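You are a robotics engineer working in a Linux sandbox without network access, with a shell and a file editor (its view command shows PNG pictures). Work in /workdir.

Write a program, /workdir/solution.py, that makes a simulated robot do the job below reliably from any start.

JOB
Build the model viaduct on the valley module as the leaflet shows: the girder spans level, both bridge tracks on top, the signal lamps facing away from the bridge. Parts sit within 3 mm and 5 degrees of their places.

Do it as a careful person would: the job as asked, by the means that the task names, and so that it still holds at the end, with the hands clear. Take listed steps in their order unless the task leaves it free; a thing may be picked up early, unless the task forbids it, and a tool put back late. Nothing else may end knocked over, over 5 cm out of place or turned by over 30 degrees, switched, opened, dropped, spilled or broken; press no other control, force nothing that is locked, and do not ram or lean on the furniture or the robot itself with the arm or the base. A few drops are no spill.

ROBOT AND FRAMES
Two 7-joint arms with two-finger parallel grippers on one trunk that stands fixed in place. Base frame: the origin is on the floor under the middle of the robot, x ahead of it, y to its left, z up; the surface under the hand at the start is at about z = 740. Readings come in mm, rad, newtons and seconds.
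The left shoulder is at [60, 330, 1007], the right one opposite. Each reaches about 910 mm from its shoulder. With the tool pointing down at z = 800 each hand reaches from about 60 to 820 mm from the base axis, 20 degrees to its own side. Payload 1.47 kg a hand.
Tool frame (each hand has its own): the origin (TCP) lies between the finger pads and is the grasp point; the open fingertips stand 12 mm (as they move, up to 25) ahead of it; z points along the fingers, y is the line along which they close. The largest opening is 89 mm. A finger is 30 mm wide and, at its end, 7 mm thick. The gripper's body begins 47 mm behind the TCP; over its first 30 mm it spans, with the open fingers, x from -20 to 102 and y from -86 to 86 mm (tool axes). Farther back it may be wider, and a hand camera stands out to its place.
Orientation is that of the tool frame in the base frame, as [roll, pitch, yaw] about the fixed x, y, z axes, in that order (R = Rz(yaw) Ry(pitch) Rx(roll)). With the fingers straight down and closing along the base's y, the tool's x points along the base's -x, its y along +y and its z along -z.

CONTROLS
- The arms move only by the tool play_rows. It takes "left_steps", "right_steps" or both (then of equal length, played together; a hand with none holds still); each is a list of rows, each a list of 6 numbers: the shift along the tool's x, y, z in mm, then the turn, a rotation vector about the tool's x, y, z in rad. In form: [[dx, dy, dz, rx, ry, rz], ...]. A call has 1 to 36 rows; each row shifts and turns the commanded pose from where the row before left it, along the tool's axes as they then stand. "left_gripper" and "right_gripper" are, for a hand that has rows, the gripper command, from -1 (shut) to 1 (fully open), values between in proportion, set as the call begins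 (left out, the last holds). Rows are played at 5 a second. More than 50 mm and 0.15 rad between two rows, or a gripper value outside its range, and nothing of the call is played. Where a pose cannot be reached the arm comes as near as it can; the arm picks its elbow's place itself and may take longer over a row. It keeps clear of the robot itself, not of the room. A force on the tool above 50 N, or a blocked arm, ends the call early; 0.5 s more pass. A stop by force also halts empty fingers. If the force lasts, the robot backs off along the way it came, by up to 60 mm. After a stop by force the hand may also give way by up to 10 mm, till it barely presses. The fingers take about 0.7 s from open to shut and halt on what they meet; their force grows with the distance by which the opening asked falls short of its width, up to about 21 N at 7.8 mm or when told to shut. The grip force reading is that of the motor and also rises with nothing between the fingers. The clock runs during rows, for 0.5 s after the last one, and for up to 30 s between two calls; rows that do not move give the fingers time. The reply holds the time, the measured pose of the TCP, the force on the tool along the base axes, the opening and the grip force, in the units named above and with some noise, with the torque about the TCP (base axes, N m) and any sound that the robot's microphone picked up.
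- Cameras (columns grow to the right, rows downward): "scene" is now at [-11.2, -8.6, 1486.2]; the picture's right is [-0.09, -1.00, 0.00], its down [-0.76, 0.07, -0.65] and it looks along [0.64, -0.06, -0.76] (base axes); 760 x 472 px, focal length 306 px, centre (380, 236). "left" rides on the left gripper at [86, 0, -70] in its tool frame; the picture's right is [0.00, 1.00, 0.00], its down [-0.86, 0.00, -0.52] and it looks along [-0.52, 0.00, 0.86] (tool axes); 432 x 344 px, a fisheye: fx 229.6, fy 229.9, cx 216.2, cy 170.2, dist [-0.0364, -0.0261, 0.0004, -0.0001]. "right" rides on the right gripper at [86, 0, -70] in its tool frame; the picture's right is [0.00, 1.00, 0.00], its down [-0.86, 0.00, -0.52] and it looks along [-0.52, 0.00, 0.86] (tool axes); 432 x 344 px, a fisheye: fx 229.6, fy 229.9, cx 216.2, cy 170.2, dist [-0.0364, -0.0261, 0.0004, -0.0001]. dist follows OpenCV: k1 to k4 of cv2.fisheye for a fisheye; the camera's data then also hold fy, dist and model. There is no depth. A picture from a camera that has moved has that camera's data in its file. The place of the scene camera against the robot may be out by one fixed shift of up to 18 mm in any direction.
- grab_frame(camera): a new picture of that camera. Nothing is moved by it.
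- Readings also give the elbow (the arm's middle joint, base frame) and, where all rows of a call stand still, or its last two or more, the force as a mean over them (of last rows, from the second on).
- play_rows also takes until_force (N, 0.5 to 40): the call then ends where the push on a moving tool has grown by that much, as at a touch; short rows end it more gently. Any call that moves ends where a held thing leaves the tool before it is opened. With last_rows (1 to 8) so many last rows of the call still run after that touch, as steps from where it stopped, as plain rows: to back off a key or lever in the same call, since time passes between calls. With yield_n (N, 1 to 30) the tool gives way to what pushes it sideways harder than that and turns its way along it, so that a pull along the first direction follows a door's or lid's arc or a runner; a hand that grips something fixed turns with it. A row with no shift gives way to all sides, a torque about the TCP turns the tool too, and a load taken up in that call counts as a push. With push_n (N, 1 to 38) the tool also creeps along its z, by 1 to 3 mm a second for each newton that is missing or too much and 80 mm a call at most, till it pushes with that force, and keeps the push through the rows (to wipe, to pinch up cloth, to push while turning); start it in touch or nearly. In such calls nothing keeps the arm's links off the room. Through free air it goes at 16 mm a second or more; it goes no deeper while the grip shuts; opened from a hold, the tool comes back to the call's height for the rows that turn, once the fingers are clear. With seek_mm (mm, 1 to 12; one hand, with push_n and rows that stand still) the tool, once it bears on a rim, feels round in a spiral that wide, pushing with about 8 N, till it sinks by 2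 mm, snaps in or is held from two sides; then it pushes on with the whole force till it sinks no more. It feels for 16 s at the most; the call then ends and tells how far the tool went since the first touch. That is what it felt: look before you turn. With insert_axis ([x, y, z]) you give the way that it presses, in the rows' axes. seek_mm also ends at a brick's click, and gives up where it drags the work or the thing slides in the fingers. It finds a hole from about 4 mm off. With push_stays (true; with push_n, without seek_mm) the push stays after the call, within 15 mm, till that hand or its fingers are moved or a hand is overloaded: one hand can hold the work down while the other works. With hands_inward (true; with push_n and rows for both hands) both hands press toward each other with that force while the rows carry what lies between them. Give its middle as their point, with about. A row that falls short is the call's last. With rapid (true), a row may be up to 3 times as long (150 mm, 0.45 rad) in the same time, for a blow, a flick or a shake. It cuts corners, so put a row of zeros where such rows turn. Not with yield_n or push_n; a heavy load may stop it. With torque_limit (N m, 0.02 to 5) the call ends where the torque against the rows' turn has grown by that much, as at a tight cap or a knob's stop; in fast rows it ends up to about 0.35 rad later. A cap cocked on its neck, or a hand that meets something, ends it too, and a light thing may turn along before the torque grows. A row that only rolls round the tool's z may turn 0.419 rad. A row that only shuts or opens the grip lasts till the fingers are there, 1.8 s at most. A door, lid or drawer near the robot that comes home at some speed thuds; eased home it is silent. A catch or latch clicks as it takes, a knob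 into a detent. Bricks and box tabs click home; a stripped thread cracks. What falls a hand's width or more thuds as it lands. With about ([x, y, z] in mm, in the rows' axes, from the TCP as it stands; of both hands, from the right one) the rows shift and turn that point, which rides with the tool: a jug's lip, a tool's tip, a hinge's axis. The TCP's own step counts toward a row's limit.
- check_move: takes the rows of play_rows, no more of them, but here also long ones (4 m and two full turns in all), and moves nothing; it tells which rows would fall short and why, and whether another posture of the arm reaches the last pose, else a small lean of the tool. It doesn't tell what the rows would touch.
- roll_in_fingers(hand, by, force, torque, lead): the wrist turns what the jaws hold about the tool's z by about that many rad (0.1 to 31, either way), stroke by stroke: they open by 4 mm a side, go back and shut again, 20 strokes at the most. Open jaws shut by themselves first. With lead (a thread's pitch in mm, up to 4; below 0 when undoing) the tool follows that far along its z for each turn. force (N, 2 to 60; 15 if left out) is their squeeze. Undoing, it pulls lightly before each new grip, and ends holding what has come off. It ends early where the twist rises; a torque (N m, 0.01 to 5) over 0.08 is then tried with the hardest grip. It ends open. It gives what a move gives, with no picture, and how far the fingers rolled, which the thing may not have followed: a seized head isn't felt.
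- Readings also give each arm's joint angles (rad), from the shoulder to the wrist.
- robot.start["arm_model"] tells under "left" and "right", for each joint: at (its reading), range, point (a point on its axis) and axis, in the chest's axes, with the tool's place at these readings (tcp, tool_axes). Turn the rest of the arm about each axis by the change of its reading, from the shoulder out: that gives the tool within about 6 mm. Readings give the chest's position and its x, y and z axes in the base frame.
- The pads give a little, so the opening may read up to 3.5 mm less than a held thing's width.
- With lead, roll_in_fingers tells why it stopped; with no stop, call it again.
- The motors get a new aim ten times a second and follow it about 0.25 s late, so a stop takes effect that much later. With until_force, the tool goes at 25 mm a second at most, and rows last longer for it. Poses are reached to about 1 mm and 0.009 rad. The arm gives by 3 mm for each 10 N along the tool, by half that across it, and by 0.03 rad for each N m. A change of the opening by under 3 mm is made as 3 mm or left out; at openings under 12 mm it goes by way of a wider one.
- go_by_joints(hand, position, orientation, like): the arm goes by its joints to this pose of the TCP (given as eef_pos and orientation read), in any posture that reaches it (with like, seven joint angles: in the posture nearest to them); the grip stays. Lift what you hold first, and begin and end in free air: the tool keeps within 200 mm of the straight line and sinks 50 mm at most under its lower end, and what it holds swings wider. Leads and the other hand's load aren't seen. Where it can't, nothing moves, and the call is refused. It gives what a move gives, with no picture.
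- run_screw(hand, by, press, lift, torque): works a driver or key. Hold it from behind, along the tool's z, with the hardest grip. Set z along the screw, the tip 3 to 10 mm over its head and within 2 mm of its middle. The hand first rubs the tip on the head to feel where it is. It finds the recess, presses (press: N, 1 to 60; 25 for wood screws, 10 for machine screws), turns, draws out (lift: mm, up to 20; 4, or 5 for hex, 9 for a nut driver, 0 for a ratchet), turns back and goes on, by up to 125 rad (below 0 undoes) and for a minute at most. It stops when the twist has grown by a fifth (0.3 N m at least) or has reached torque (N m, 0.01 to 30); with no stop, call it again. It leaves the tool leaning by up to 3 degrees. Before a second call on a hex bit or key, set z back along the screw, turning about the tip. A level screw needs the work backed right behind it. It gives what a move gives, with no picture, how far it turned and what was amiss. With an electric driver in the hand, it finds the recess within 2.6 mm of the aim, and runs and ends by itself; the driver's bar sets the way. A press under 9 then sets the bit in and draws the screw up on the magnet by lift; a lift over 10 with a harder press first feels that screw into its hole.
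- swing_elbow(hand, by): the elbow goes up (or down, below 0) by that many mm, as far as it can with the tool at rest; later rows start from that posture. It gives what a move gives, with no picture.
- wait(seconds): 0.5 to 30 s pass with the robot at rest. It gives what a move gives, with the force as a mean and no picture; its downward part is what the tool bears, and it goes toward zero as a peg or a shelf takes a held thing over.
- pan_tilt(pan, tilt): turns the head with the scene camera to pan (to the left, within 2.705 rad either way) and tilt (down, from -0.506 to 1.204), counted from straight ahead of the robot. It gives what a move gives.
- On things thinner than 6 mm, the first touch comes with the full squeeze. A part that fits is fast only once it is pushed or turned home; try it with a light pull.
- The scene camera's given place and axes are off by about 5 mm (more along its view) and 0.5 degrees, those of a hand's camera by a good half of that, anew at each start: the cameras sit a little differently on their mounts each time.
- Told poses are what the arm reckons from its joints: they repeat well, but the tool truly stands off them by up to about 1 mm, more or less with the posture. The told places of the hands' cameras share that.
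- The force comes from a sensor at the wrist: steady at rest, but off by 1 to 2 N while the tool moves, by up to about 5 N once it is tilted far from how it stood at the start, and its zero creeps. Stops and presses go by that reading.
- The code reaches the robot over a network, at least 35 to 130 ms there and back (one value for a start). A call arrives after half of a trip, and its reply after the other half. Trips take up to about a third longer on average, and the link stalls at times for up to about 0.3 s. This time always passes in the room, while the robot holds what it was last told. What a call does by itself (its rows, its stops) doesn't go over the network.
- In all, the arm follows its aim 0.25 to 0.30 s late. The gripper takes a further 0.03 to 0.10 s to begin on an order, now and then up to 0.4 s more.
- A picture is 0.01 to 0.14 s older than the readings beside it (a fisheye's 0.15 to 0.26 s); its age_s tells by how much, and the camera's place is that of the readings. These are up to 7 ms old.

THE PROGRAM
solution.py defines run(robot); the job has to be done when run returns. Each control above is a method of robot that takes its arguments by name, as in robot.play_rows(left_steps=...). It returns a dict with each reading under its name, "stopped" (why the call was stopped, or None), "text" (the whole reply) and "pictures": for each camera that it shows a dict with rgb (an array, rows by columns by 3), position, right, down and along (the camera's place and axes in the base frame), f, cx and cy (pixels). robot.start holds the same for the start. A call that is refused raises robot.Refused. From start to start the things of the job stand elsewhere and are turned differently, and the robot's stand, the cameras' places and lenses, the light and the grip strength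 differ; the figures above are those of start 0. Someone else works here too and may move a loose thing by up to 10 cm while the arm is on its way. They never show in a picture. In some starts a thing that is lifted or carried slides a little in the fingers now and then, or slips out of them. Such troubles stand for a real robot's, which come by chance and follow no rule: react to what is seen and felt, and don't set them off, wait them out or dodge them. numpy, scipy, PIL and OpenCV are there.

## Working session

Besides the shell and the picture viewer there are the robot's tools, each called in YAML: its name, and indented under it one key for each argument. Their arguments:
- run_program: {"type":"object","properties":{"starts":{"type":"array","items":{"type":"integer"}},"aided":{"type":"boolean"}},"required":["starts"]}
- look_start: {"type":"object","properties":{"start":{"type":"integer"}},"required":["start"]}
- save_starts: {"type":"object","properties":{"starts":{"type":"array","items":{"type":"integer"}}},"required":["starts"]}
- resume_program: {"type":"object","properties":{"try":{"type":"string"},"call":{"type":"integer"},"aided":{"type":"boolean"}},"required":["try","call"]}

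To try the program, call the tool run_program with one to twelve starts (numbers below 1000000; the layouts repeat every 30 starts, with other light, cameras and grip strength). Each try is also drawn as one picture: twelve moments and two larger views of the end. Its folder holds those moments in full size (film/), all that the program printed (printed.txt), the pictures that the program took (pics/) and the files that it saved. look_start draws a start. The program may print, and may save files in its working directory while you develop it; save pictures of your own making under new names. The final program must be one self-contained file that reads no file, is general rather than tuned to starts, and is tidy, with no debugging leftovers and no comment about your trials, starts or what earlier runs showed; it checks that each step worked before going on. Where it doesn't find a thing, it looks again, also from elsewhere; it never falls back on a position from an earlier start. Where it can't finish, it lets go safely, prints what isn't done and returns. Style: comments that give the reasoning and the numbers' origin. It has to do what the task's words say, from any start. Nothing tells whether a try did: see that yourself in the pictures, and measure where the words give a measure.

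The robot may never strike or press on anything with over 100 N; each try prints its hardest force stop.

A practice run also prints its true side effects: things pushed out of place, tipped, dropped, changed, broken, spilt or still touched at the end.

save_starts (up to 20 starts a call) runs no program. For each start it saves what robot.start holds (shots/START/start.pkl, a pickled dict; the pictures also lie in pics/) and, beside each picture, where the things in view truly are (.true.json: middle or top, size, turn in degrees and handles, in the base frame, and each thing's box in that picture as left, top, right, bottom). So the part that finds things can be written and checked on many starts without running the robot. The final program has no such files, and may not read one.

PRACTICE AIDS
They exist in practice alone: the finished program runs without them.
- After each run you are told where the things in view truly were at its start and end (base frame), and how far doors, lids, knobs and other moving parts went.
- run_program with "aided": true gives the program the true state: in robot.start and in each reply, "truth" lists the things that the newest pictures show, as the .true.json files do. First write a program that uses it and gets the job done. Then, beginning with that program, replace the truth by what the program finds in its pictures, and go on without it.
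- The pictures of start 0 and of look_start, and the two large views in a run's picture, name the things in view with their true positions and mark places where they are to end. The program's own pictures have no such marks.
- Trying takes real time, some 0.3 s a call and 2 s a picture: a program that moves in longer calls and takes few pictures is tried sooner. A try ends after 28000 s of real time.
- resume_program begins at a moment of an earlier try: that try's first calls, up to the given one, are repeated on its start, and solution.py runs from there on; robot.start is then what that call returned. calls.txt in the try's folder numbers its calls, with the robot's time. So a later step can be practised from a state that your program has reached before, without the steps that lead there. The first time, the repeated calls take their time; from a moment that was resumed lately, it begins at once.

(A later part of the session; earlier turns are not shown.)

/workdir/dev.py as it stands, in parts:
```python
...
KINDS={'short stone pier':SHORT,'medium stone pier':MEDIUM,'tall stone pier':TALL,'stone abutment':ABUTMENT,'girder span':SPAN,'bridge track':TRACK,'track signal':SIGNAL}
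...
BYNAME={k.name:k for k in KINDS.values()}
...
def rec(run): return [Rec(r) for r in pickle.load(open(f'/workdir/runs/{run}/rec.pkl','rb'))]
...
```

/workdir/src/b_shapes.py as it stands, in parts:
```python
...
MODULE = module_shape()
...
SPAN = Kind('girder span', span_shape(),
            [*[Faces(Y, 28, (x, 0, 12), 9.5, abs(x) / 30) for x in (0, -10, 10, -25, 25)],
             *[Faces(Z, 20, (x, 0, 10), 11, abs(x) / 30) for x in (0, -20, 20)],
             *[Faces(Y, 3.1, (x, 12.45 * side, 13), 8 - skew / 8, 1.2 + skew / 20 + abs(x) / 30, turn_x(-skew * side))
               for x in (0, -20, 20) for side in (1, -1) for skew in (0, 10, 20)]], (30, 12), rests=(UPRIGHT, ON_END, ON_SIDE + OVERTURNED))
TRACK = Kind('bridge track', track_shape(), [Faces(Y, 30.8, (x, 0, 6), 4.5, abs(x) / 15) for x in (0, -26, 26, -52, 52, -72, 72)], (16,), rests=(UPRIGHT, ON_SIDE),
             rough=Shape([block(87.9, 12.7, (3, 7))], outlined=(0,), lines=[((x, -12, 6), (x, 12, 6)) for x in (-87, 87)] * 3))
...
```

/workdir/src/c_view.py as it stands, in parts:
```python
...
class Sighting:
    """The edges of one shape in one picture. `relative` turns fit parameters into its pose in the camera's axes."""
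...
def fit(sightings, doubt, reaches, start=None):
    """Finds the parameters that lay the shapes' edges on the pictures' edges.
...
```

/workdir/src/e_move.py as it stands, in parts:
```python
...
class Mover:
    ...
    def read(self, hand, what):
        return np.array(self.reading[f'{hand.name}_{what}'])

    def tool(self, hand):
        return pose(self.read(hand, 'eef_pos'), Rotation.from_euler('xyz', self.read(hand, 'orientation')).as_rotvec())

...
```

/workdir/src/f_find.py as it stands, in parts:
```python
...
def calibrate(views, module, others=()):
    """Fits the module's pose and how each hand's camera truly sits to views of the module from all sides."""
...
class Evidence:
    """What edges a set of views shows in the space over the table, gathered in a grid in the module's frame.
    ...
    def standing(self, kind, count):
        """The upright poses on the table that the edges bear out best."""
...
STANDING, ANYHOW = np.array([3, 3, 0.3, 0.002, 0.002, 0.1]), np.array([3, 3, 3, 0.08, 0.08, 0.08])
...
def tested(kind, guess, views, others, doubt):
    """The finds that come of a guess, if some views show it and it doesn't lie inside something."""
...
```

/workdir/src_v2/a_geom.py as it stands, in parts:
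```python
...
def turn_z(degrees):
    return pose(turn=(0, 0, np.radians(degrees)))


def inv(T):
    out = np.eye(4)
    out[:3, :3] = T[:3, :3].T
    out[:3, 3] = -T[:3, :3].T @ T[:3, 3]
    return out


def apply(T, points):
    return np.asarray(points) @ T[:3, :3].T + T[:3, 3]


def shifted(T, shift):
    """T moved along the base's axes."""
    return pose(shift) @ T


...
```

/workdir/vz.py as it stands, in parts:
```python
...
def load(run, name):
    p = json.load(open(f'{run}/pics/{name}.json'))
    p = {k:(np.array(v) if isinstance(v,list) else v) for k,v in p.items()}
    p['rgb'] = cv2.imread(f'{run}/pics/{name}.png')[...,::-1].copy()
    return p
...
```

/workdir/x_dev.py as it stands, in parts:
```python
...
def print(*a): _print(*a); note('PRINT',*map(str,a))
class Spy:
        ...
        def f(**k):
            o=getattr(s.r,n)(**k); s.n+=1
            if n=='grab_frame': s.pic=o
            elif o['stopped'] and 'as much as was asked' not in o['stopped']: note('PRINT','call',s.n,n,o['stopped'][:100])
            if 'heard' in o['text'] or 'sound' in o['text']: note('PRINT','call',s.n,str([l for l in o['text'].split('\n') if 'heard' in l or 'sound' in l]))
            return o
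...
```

```bash
cd /workdir; python3 notes.py 020_start{19,20,21,22} | sed 's/<Not done[^>]*>//g' | cut -c1-1300; grep -n "near" runs/020_start22/notes.txt | tail -2 | cut -c1-250
```

```text
start19: <S bri0.57 0.75> abul24/10T#23 <DROP abutment [778.0 293.0 885.0]> <the abutment slipped out of the fingers#26> <S bri0.57 abu0.76[-1.0,-0.0,-0.0] P P P 0.74 0.75> abul38/45T#56 . abur38/0T#69 . <DROP abutment [624.0 -224.0 935.0]> <the abutment slipped out of the fingers#78> <S abu0.77[1.0,0.0,0.0] bri0.59 0.79 0.75> abur38/20T#102 near 0.41 abur38/45T#108 SLID['-0.8 0.5 -1.8'] abur38/0#114 stuck 6.5 hold 0.53 shor38/10#122 SLID['0.6 0.1 -2.0'] talr38/10#129 SLID['5.2 -0.1 -3.7'] . <the medium pier slipped out of the fingers#139> <S 0.78> medl24/20#161 stuck 5.8 . . . <DROP girder span [466.0 -86.0 886.0]> <the girder span slipped out of the fingers#188> <S 0.76> . . . <DROP bridge track [486.0 73.0 887.0]> <the bridge track slipped out of the fingers#229> <S 0.78> . brir31/0#260 LEFT(-0.2 0.0 1.2|-0.0 0.1 -0.1|0.62) . . <S >
start20: <S > abul24/20T#21 abul38/0#27 near 0.4 <DROP abutment [536.0 32.0 885.0]> <the abutment slipped out of the fingers#30> <S abu0.59[-1.0,0.0,0.3] P P P 0.59 0.58> girl28/10T#63 abur38/30T#69 LEFT(-5.2 1.1 -1.5|0.1 -2.6 1.5|0.35) LEFT(-5.5 0.9 -1.5|-0.8 -0.7 0.7|0.31) <the abutment did not stay where it was put#77> <S abu0.82[-1.0,0.0,0.0] 0.82> abur38/45T#99 . abur38/10#112 stuck 6.6 . <DROP short pier [661.0 -326.0 938.0]> <the short pier slipped out of the fingers#123> <S P P P P P P P P P P P P> <not found: short pier#172> <S P P P P P P P P P P P P> <not found: short pier#222> <S P P P P P P P P P P P P> <not found: short pier#271> <S P P P P P P P P P P P P> <not found: short pier#323> <S P P P P P P P P P P P P> <not found: short pier#374>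 <S P P P P P P P P P P P P> <not found: short pier>           
start21: <S > abul38/0#21 near 0.25 <another part, the bridge track, has been moved#22> <S > abul38/0#42 stuck 6.8 near 0.32 abur38/20T#50 SLID['-1.0 0.3 -0.5'] . <DROP abutment [403.0 -0.0 878.0]> <the abutment slipped out of the fingers#59> <S abu0.49[0.6,-0.8,-0.1] abu0.52[0.3,0.9,0.0] P P P P P P P P P P P P 0.30 0.48 0.53 0.45> <not found: abutment#121> <S P P P P P P P P P P P P> <not found: abutment#173> <S abu0.50 abu0.52[0.4,-0.4,0.9] P P P P P P P P P P P P 0.51 0.39 0.57 0.47> <not found: abutment#236> <S P P P P P P P P P P P P> <not found: abutment#289> <S P P P P P P P P P P P P> <not found: abutment#343> <S abu0.47 P P P P P P P P P P P P 0.52 0.42> <not found: abutment>            
start22: <S gir0.71[-0.0,0.0,-1.0] 0.78> abul38/10T#23 near 0.14 <another part, the signal, has been moved#27> <S gir0.72[-0.0,0.0,-1.0] 0.76> abul38/0#52 near 0.27 <another part, the bridge track, has been moved#53> <S > abul38/0#73 near 0.26 <another part, the bridge track, has been moved#74> <S > abul38/0#94 near 0.29 <another part, the bridge track, has been moved#95> <S > abul38/0#115 near 0.25 <another part, the bridge track, has been moved#116> <S > abul38/0#136 near 0.28 <another part, the bridge track, has been moved#137> <S > abul38/0#157 near 0.18 <another part, the bridge track, has been moved>             
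104:MOVE abutment left 1.16 38 0.16 True 707.10 | #136 | near girder span 0.75 | near signal 0.66 | near bridge track 0.28
120:MOVE abutment left 1.16 38 0.09 True 817.40 | #157 | near girder span 0.77 | near signal 0.74 | near girder span 0.71 | near bridge track 0.38 | near girder span 0.91 | near bridge track 0.18
```

```bash
cd /workdir && cat > t25.py <<'E'
exec(open('/workdir/dev.py').read())
import sys,os
out=[]; rng=np.random.default_rng(0)
for run in [r for r in sorted(os.listdir('runs')) if r[:3] in('019','020')][int(sys.argv[1])::2]:
    R=rec(run)
    for i,r in enumerate(R[:130]):
        if r['opening']>80 or i%2: continue
        v=r['view']; P=[(BYNAME[a],c,b) for a,c,b in r['parts'] if c is not None]
        for k,w,b in P:
            if b or np.linalg.norm(w[:2,3]-v.tool[:2,3])>180 or not any(KINDS.get(t['name']) is k and np.linalg.norm(t['centre']-apply(w,k.middle))<4 for t in r['truth']): continue
            oth=[(MODULE,r['module'])]+[(a.shape,c) for a,c,_ in P if c is not w]
            for name,shape in (('full',k.shape),):
              for moved in (0,1):
                a=rng.uniform(0,6.28); W=shifted(w,np.array([np.cos(a),np.sin(a),0])*rng.uniform(15,60)*moved)@turn_z(moved*rng.normal()*4)
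                g=Sighting(v,shape,W,lambda x:inv(v.place)@shifted(W,(*x,0)),oth)
                if len(g.points)>(0.12 if k is TRACK else 0.3)*len(shape.points): out.append((k.name,name,moved,fit([g],(1,1),(2,1.5))[1]))
pickle.dump(out,open(f'o{sys.argv[1]}','wb'))
E
export OMP_NUM_THREADS=1; (python3 -W ignore t25.py 0 & python3 -W ignore t25.py 1; wait); python3 - <<'E'
import pickle,numpy as np
O=pickle.load(open('/workdir/o0','rb'))+pickle.load(open('/workdir/o1','rb'))
for k in sorted({o[0] for o in O}):
    a,b=[[o[3]*100 for o in O if o[0]==k and o[2]==m] for m in(0,1)]; print(k,len(a),np.percentile(a,[0,2,10,50]).round(),np.percentile(b,[50,75,90,98]).round())
E
grep -A14 "^survey" runs/020_start22/notes.txt | head -15 | grep gir | cut -c1-150; python3 - <<'E'
exec(open('/workdir/dev.py').read())
R=rec('020_start22'); V=[R[i]['view'] for i in range(1,21)]; M,sup=calibrate(V,R[1]['module']); oth=[(MODULE,M)]
for g in Evidence(V,M).standing(SPAN,6): print((g-M)[:2,3],[[round(f.support,2) for f in tested(SPAN,g@t,V,oth,STANDING)] for t in SPAN.lookalikes])
E
```

```text
abutment 52 [44. 52. 71. 75.] [25. 29. 35. 40.]
bridge track 133 [47. 53. 63. 76.] [31. 41. 46. 56.]
girder span 225 [19. 21. 62. 78.] [25. 32. 37. 45.]
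medium pier 13 [70. 70. 72. 79.] [22. 28. 29. 31.]
short pier 28 [68. 71. 74. 80.] [25. 30. 32. 35.]
signal 115 [14. 60. 70. 77.] [20. 27. 33. 41.]
tall pier 34 [45. 61. 71. 73.] [23. 28. 32. 35.]
  found girder span 0.83 [542.9 -264.4 739.7] [-0.0 0.0 1.0]
  found girder span 0.81 [492.0 -463.4 739.6] [-0.0 -0.0 1.0]
  found girder span 0.71 [558.3 42.6 740.9] [0.0 0.0 1.0]
  found girder span 0.71 [492.0 -463.5 759.4] [-0.0 0.0 -1.0] | #21 | #22
[-129.1   59.9] [[np.float64(0.7)], [np.float64(0.61)]]
[-104.9 -124.1] [[np.float64(0.83)], [np.float64(0.66)]]
[-89.2 183.9] [[np.float64(0.71)], [np.float64(0.54)]]
[-154.7 -322.2] [[np.float64(0.81)], [np.float64(0.71)]]
[-155.1   57.8] [[np.float64(0.48)], [np.float64(0.47)]]
[-128.9 -122.1] [[np.float64(0.51)], [np.float64(0.38)]]
```

```bash
cd /workdir && ls && wc -l src/*.py && cat src/a_geom.py src/b_shapes.py
```

```text
ba.py
ba0.pkl
cal0.pkl
dev.py
dims.py
dims_fing.py
dims_mod.py
dims_parts.py
ed.py
fin.py
held.pkl
kin.py
lay.py
lib0.py
me.py
mk.py
notes.py
o0
o1
pics
runs
sh.py
shots
solution.py
src
src_v1
src_v2
start0
stats.py
t1.py
t10.py
t11.py
t12.py
t13.py
t14.py
t15.py
t16.py
t17.py
t18.py
t18s.py
t19.py
t2.py
t20.py
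t21.py
t21.sh
t22.py
t23.py
t24.py
t25.py
t3.py
t4.py
t5.py
t6.py
t7.py
t8.py
t9.py
tr.py
v
variants.txt
vz.py
x_collect.py
x_dev.py
x_drop.py
x_lat.py
x_wall.py
  188 src/a_geom.py
  202 src/b_shapes.py
  139 src/c_view.py
  109 src/d_room.py
  170 src/e_move.py
  352 src/f_find.py
  185 src/g_plan.py
  207 src/h_look.py
  229 src/i_job.py
 1781 total
import collections
import functools
import itertools

import cv2
import numpy as np
from scipy.spatial.transform import Rotation


# ---------------------------------------------------------------- rigid poses (4 x 4, mm)

def pose(shift=(0, 0, 0), turn=(0, 0, 0)):
    """A pose from a shift and a rotation vector."""
    T = np.eye(4)
    T[:3, :3] = cv2.Rodrigues(np.array(turn, float))[0]
    T[:3, 3] = shift
    return T


def pose_along(origin, axes):
    """A pose from its origin and its three axes, which may be rounded."""
    return pose(origin, Rotation.from_matrix(np.transpose(axes)).as_rotvec())


def turn_x(degrees):
    return pose(turn=(np.radians(degrees), 0, 0))


def turn_y(degrees):
    return pose(turn=(0, np.radians(degrees), 0))


def turn_z(degrees):
    return pose(turn=(0, 0, np.radians(degrees)))


def inv(T):
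    out = np.eye(4)
    out[:3, :3] = T[:3, :3].T
    out[:3, 3] = -T[:3, :3].T @ T[:3, 3]
    return out


def apply(T, points):
    return np.asarray(points) @ T[:3, :3].T + T[:3, 3]


def shifted(T, shift):
    """T moved along the base's axes."""
    return pose(shift) @ T


def nudged(T, twist):
    """T moved by a shift and a rotation vector along its own axes."""
    return T @ pose(twist[:3], twist[3:6])


def turn_of(T):
    return Rotation.from_matrix(T[:3, :3]).as_rotvec()


def gap(A, B):
    """How far two poses are apart, in mm and degrees."""
    D = inv(A) @ B
    return np.linalg.norm(D[:3, 3]), np.degrees(np.linalg.norm(turn_of(D)))


def unit(v):
    return v / np.linalg.norm(v, axis=-1, keepdims=True)


# ---------------------------------------------------------------- shapes made of convex blocks

FACES = ((0, 1, 3, 2), (4, 5, 7, 6), (0, 1, 5, 4), (2, 3, 7, 6), (0, 2, 6, 4), (1, 3, 7, 5))


def block(x, y, z, top_x=None, top_y=None):
    """The eight corners of a box, or of a tapered one if its top has other limits."""
    x, y = [(-a, a) if np.isscalar(a) else a for a in (x, y)]
    top_x, top_y = [low if a is None else (-a, a) if np.isscalar(a) else a for a, low in ((top_x, x), (top_y, y))]
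    return np.array([((x, top_x)[k][i], (y, top_y)[k][j], z[k]) for i, j, k in itertools.product((0, 1), repeat=3)], float)


def ring(x, y, z):
    """The four sides of a level rectangle."""
    c = block(x, y, (z, z))[[0, 2, 6, 4]]
    return list(zip(c, np.roll(c, 1, axis=0)))


def spread(length, spacing):
    """Evenly spread fractions of a length, clear of its ends."""
    n = max(1, round(length / spacing))
    return (np.arange(n) + 0.5) / n


class Solid:
    """A union of convex blocks, for telling what it hides and how near things come to it."""

    def __init__(self, blocks):
        self.blocks = np.array(blocks, float)
        faces = self.blocks[:, FACES]
        normals = unit(np.cross(faces[:, :, 2] - faces[:, :, 0], faces[:, :, 3] - faces[:, :, 1]))
        outward = faces.mean(2) - self.blocks.mean(1)[:, None]
        self.normals = normals * np.sign((normals * outward).sum(-1))[..., None]
        self.offsets = (self.normals * faces.mean(2)).sum(-1)

    def heights(self, points):
        """How far points lie outside each face of each block: faces by blocks by points."""
        flat = self.normals.transpose(1, 0, 2).reshape(-1, 3) @ np.transpose(points) - self.offsets.T.reshape(-1, 1)
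        return flat.reshape(6, len(self.blocks), -1)

    def distance(self, points):
        """Distance from the surface, below 0 inside; off a corner it errs on the near side."""
        return self.heights(points).max(0).min(0)

    def hides(self, eye, points, grow):
        """Whether the lines from the eye to the points pass through the solid grown by so many mm."""
        start, end = self.heights([eye]) - grow, self.heights(points) - grow
        with np.errstate(divide='ignore', invalid='ignore'):
            cross = start / (start - end)
        enter = np.where(start > 0, np.where(end < 0, cross, 2), 0).max(0)
        leave = np.where((start <= 0) & (end > 0), cross, 1).min(0)
        return (enter < leave).any(0)

    def skin(self, spacing):
        """Points on the open surface, with their normals, the areas they stand for and their blocks."""
        rows = []
        for b, corners in enumerate(self.blocks):
            for face, normal in zip(corners[FACES, :], self.normals[b]):
                a, c = np.linalg.norm(face[1] - face[0]), np.linalg.norm(face[3] - face[0])
                s, t = [g.reshape(-1, 1) for g in np.meshgrid(spread(a, spacing), spread(c, spacing))]
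                points = (face[0] * (1 - s) + face[1] * s) * (1 - t) + (face[3] * (1 - s) + face[2] * s) * t
                rows.append(np.c_[points, np.tile([*normal, a * c / len(s), b], (len(s), 1))])
        rows = np.concatenate(rows)
        rows = rows[self.distance(rows[:, :3] + 0.3 * rows[:, 3:6]) > 0.1]
        return rows[:, :3], rows[:, 3:6], rows[:, 6], rows[:, 7].astype(int)

    def cloud(self, spacing):
        """Points on the faces, edges and corners, for testing clearance."""
        points = [self.skin(spacing)[0], self.blocks.reshape(-1, 3)]
        for corners in self.blocks:
            for i, j, _, _ in EDGES:
                points.append(corners[i] + np.outer(spread(np.linalg.norm(corners[j] - corners[i]), spacing),
                                                    corners[j] - corners[i]))
        points = np.concatenate(points)
        return points[self.distance(points) > -0.2]


# Each edge of a block: its two corners and the two faces that meet there.
EDGES = [(*sorted(set(FACES[a]) & set(FACES[b])), a, b)
         for a, b in itertools.combinations(range(6), 2) if set(FACES[a]) & set(FACES[b])]


class Shape(Solid):
    """A solid with short pieces of the edges that a camera can make out on it.

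    Of the blocks listed in `sharp` every open edge counts, of those in `outlined` only what is an
    outline from the eye (dark or thin things show no inner edges); `lines` are further edges.
    """

    def __init__(self, blocks, sharp=(), outlined=(), lines=(), spacing=4.0):
        super().__init__(blocks)
        rows = []

        def add(a, b, first, second, outline):
            length = np.linalg.norm(b - a)
            for s in spread(length, spacing):
                rows.append([*(a + s * (b - a)), *((b - a) / length * min(length, spacing)), *first, *second, outline])

        for b in (*sharp, *outlined):
            for i, j, first, second in EDGES:
                add(self.blocks[b, i], self.blocks[b, j], self.normals[b, first], self.normals[b, second], b in outlined)
        if rows:
            # An edge against which another block lies, on either of its faces, is not open.
            r = np.array(rows)
            across = 0.3 * (r[:, 6:9] - r[:, 9:12])
            rows = list(r[(self.distance(r[:, :3] + across) > 0) & (self.distance(r[:, :3] - across) > 0)])
        for a, b in lines:
            add(np.array(a, float), np.array(b, float), (0, 0, 0), (0, 0, 0), False)
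        rows = np.array(rows)
        self.points, self.pieces = rows[:, :3], rows[:, 3:6]
        self.sides, self.outline_only = rows[:, 6:12].reshape(-1, 2, 3), rows[:, 12] > 0

    def facing(self, eye):
        """Which pieces of edge the shape itself lets an eye see."""
        toward = (self.sides * (eye - self.points)[:, None]).sum(-1)
        seen = (toward.max(1) >= 0) & (~self.outline_only | (toward.min(1) < 0))
        return seen & ~self.hides(eye, self.points, -0.25)


# ---------------------------------------------------------------- the kit, the bench and the gripper
# All sizes were measured in hand camera pictures. A part's frame lies in the middle of its
# underside with z up; its x runs along the bridge once it is built in.

TABLE = 740.0


def mirrored(blocks):
    """The blocks and their images across y = 0."""
    return [*blocks, *(b[[2, 3, 0, 1, 6, 7, 4, 5]] * (1, -1, 1) for b in blocks)]


def pin(x, z):
    return block((x - 1.8, x + 1.8), 1.8, (z, z + 5.5))


def pier_shape(height):
    """A foot, a tapered shaft and a cap with two pins, one for each span."""
    cap = height - 6
    return Shape([block(10, 19, (0, 10)), block(10, 19, (10, cap - 4), 8, 16), block(12, 19, (cap - 4, cap)),
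                  pin(-6.4, cap), pin(6.4, cap)], sharp=(0, 1, 2), outlined=(3, 4))


def abutment_shape():
    """A foot and a body with one pin; its back wall, at +x, has light and dark courses and carries a stub of track."""
    courses = [((x, -19, z), (x, 19, z)) for x in (0.7, 12) for z in (41.2, 47, 52.3)]
    return Shape([block(10, 19, (0, 10)), block(12, 19, (10, 36)), block((0.7, 12), 19, (36, 55.7)), pin(-6.3, 36),
                  *mirrored([block((0.7, 12), (8.1, 9.4), (58.4, 61))]), block((1.5, 11), 15.4, (55.7, 58.4))],
                 sharp=(0, 1, 2), outlined=(3, 4, 5), lines=courses, spacing=3.0)


def span_shape():
    """A trough between two girders, with a hole at each end of its floor."""
    around = np.linspace(0, 2 * np.pi, 7)
    rims = [np.c_[x + 2.6 * np.cos(around), 2.6 * np.sin(around), np.full(7, 3.0)] for x in (-37.4, 37.4)]
    return Shape([block(43.3, 10.9, (0, 3)), *mirrored([block(43.3, (10.9, 14), (0, 20))])], sharp=(0, 1, 2),
                 lines=[pair for rim in rims for pair in zip(rim, rim[1:])], spacing=3.0)


def track_shape():
    """A keel that drops between the girders, 27 sleepers and two rails."""
    sleepers = [block((x - 1.5, x + 1.5), 15.4, (4.7, 7.3)) for x in 6.52 * np.arange(-13, 14)]
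    blocks = [block(87.9, 9.9, (0, 4.7)), *sleepers, *mirrored([block(87.9, (8.1, 9.4), (7.3, 9.8))])]
    return Shape(blocks, outlined=range(len(blocks)), spacing=5.0)


def signal_shape():
    """A base, a mast and a flat head whose two lamps face +x."""
    lamps = [block((4, 6.4), 3, (z - 3, z + 3)) for z in (58, 70)]
    return Shape([block(8, 6, (0, 17)), block(1.3, 1.3, (17, 81)), block((2.3, 4), 6.9, (50, 78)), *lamps],
                 sharp=(0,), outlined=(1, 2, 3, 4), spacing=3.0)


# The module's frame: x away from the robot, y along the bridge to the left, z up from the table.
GROUND = ((228, 128), (191, 128), (191, 72), (160.5, 72), (103.5, 46), (73, 46), (15.5, 14), (-14, 14),
          (-20, 8.5), (-52, 8.5), (-73, 30), (-103.5, 30), (-160.5, 72), (-191, 72), (-191, 128), (-228, 128))
STONE_SOCKETS = ((0, 176, 72), (0, 88, 46), (0, 0, 14), (0, -88, 30), (0, -176, 72))
SIGNAL_SOCKETS = ((-33, 209, 128), (33, -209, 128))


def module_shape():
    blocks, lines = [], ring(50, 228, 0)
    for (y0, z0), (y1, z1) in zip(GROUND, GROUND[1:]):
        lines += [((x, y0, z0), (x, y1, z1)) for x in (-50, 50)]
        if y0 != y1:
            blocks.append(block(50, (y1, y0), (0, z0)))
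            blocks[-1][[1, 5], 2] = z1
    lines += [((-50, y, 128), (50, y, 128)) for y in (-228, -191, 191, 228)]
    lines += [((x, y, 0), (x, y, 128)) for x in (-50, 50) for y in (-228, 228)]
    # Each socket is a rim: its outer and inner half sizes, its height and that of its inner edge.
    for sockets, outer, inner, top, lip in ((STONE_SOCKETS, (23.6, 14.6), (19.5, 10.4), 9, 7.8),
                                            (SIGNAL_SOCKETS, (9.5, 11.5), (6.4, 8.4), 8, 7.3)):
        walls = [*mirrored([block(outer[0], (inner[1], outer[1]), (0, lip))]),
                 block((inner[0], outer[0]), outer[1], (0, lip)), block((-outer[0], -inner[0]), outer[1], (0, lip))]
        for at in sockets:
            blocks += [wall + at for wall in walls]
            lines += [(a + at, b + at) for a, b in ring(*outer, 0) + ring(*outer, top) + ring(*inner, lip)]
    return Shape(blocks, lines=lines)


MODULE = module_shape()

# What stands round the module on the bench, in the module's frame: the wall, the leaflet on its
# leaning stand, and the other kits to the left and the right with their own leaflets.
BENCH = [block((203, 400), 900, (0, 900)), block((62, 210), 213, (0, 293), top_x=(156, 210)),
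         block((-145, -80), (396, 900), (0, 30)), block((-215, 45), (425, 900), (0, 30)),
         block((-215, 210), (600, 900), (0, 100)), block((80, 210), (525, 900), (0, 320)),
         block((-215, 210), (-900, -440), (0, 25)), block((-105, 210), (-900, -440), (0, 100)),
         block((55, 210), (-900, -445), (0, 320))]
TABLE_TOP = np.array([(-215, 203), (-400, 440)])


X, Y, Z = np.eye(3)

# A pair of faces to grip a part by: the closing line, the width there, the point where the pads
# should bear, how far the fingertips go below that, how much less good it is than the best pair,
# and a turn about that point by which the hand comes in askew.
Faces = collections.namedtuple('Faces', 'across width bearing depth cost skew', defaults=(0, np.eye(4)))


def askew(faces):
    """Close by the wall the hand fits only when turned a little; the pads then swivel the part."""
    return [faces._replace(cost=faces.cost + abs(degrees) / 5, skew=turn_z(degrees)) for degrees in (0, -12, 12, -24, 24)]


UPRIGHT = [np.eye(4)]
ON_END, ON_SIDE, OVERTURNED = [turn_y(90), turn_y(-90)], [turn_x(90), turn_x(-90)], [turn_x(180)]


class Kind:
    """A kind of part.

    `pauses` are the heights over its seat at which it is lined up anew: about 5 mm above where it
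    enters between its neighbours and above where it enters the seat itself. `turns` are the turns
    about z that leave it the same. `rests` are the ways it can lie on the table, by the number of
    moves that it takes to right it. `rough` is its shape as seen from afar.
    """

    def __init__(self, name, shape, faces, pauses, turns=(0, 180), rests=(UPRIGHT, ON_END + ON_SIDE), rough=None):
        self.name, self.shape, self.faces, self.pauses, self.turns, self.rests = name, shape, faces, pauses, turns, rests
        self.rough = rough or shape
        self.corners = shape.blocks.reshape(-1, 3)
        self.low, self.high = self.corners.min(0), self.corners.max(0)
        self.middle = (self.low + self.high) / 2
        # From afar it looks much the same when turned round or, if it can lie so, turned over.
        self.overturns = any(rest[2, 2] < -0.9 for rest in sum(rests, []))
        halves = [np.eye(4)] + [turn_z(180)] * (180 not in turns) + OVERTURNED * self.overturns
        self.lookalikes = [pose(self.middle) @ half @ pose(-self.middle) for half in halves]
        self.hull = Solid([block(*zip(self.low, self.high))])
        self.cloud, self.skin = self.hull.cloud(5.0), shape.skin(1.2)[:2]


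def pier_kind(name, height):
    # Only the cap has parallel sides; with the tips 17 mm under its middle, it lies well within the pads.
    cap = (0, 0, height - 8)
    return Kind(name, pier_shape(height), [Faces(Y, 38, cap, 17), Faces(X, 24, cap, 17, 0.3), *askew(Faces(X, 24, cap, 10, 1.5))], (15,))


SHORT, MEDIUM, TALL = pier_kind('short pier', 68), pier_kind('medium pier', 84), pier_kind('tall pier', 100)
# The bank stands 3 mm behind an abutment, so the 30 mm wide pads sit toward its front. A high grip
# on its back wall gets it out from between other things.
ABUTMENT = Kind('abutment', abutment_shape(),
                [Faces(Y, 38, (-4, 0, 30), 14), Faces(Y, 38, (-8, 0, 30), 14, 0.3), Faces(X, 24, (0, 0, 26), 12, 0.6),
                 *askew(Faces(Y, 38, (6, 0, 46), 10, 1.5)), Faces(X, 11.3, (6.4, 0, 50), 7, 1.5)], (15,), (0,),
                rough=Shape(abutment_shape().blocks[:3], sharp=(0, 1, 2), spacing=3.0))
# Close by the module there is room only to pinch a span's outer girder, leaning away from the module.
# On its side it is gripped from floor to girders and stood on end, and from there it is laid down upright.
SPAN = Kind('girder span', span_shape(),
            [*[Faces(Y, 28, (x, 0, 12), 9.5, abs(x) / 30) for x in (0, -10, 10, -25, 25)],
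             *[Faces(Z, 20, (x, 0, 10), 11, abs(x) / 30) for x in (0, -20, 20)],
             *[Faces(Y, 3.1, (x, 12.45 * side, 13), 8 - skew / 8, 1.2 + skew / 20 + abs(x) / 30, turn_x(-skew * side))
               for x in (0, -20, 20) for side in (1, -1) for skew in (0, 10, 20)]], (30, 12), rests=(UPRIGHT, ON_END, ON_SIDE + OVERTURNED))
TRACK = Kind('bridge track', track_shape(), [Faces(Y, 30.8, (x, 0, 6), 4.5, abs(x) / 15) for x in (0, -26, 26, -52, 52, -72, 72)], (16,), rests=(UPRIGHT, ON_SIDE),
             rough=Shape([block(87.9, 12.7, (3, 7))], outlined=(0,), lines=[((x, -12, 6), (x, 12, 6)) for x in (-87, 87)] * 3))
SIGNAL = Kind('signal', signal_shape(),
              [Faces(Y, 14, (3, 0, 64), 16), Faces(X, 7.7, (2.5, 0, 66), 11, 1.5), *[Faces(way, 2.6, (0, 0, 35), 6, 2) for way in (X, Y)]], (14,), (0,))

# The leaflet's steps in their order: what goes where in the module's frame, and how it is turned.
STEPS = [(ABUTMENT, STONE_SOCKETS[0], 90), (ABUTMENT, STONE_SOCKETS[4], -90),
         (SHORT, STONE_SOCKETS[1], 90), (TALL, STONE_SOCKETS[2], 90), (MEDIUM, STONE_SOCKETS[3], 90),
         *[(SPAN, (0, y, 108), 90) for y in (132, 44, -44, -132)],
         (TRACK, (0, 88.2, 123.3), 90), (TRACK, (0, -88.2, 123.3), 90),
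         (SIGNAL, SIGNAL_SOCKETS[0], 90), (SIGNAL, SIGNAL_SOCKETS[1], -90)]

# The tool pointing straight down with its camera on the robot's side, and that camera on the tool.
DOWN = turn_y(180)
MOUNT = pose((86, 0, -70)) @ turn_y(-31.1) @ turn_z(90)


def fingertip(opening):
    """How far the fingertips stand ahead of the TCP: they swing on links 55 mm long."""
    return np.sqrt(55 ** 2 - (opening / 2 - 9) ** 2) - 30


@functools.lru_cache(None)
def gripper(opening):
    """The hand as a solid in the tool's frame."""
    y, tip = opening / 2, fingertip(opening)
    knuckle, knuckle_z = np.interp(opening, (0, 30, 60, 89), (54, 66, 77, 86)), np.interp(opening, (30, 89), (-47, -68))
    finger = [block(15, (y, y + 7), (tip - 42, tip)),
              block(9, (y, y + 12.5), (tip - 36, tip - 13)),
              block(12, (y + 2, y + 35), (tip - 60, tip - 33), top_y=(y + 2, y + 20)),
              block(16, (5, knuckle), (knuckle_z - 1, tip - 58), top_y=(y, y + 36)),
              block(16, (5, knuckle), (-95, knuckle_z))]
    return Solid([*mirrored(finger),
                  block(38, 45, (-155, -47), 21, 53),                           # the palm
                  block((-55, -20), 19, (-120, -80)),                           # its plug
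                  block(52, 52, (-290, -155))])                                 # the wrist


CAMERA_BOX = Solid([block((73, 113), 14, (-103, -64)), block((30, 100), 14, (-128, -95))])


@functools.lru_cache(None)
def gripper_cloud(opening, up_to=-np.inf):
    """Points over the hand from its tips up to a tool's z: close on the fingers, sparse farther up."""
    hand = gripper(opening)
    near, far = hand.cloud(3.0), hand.cloud(9.0)
    points = np.concatenate([near[near[:, 2] > -25], far[far[:, 2] <= -25], CAMERA_BOX.cloud(7.0)])
    return points[points[:, 2] > up_to]
```

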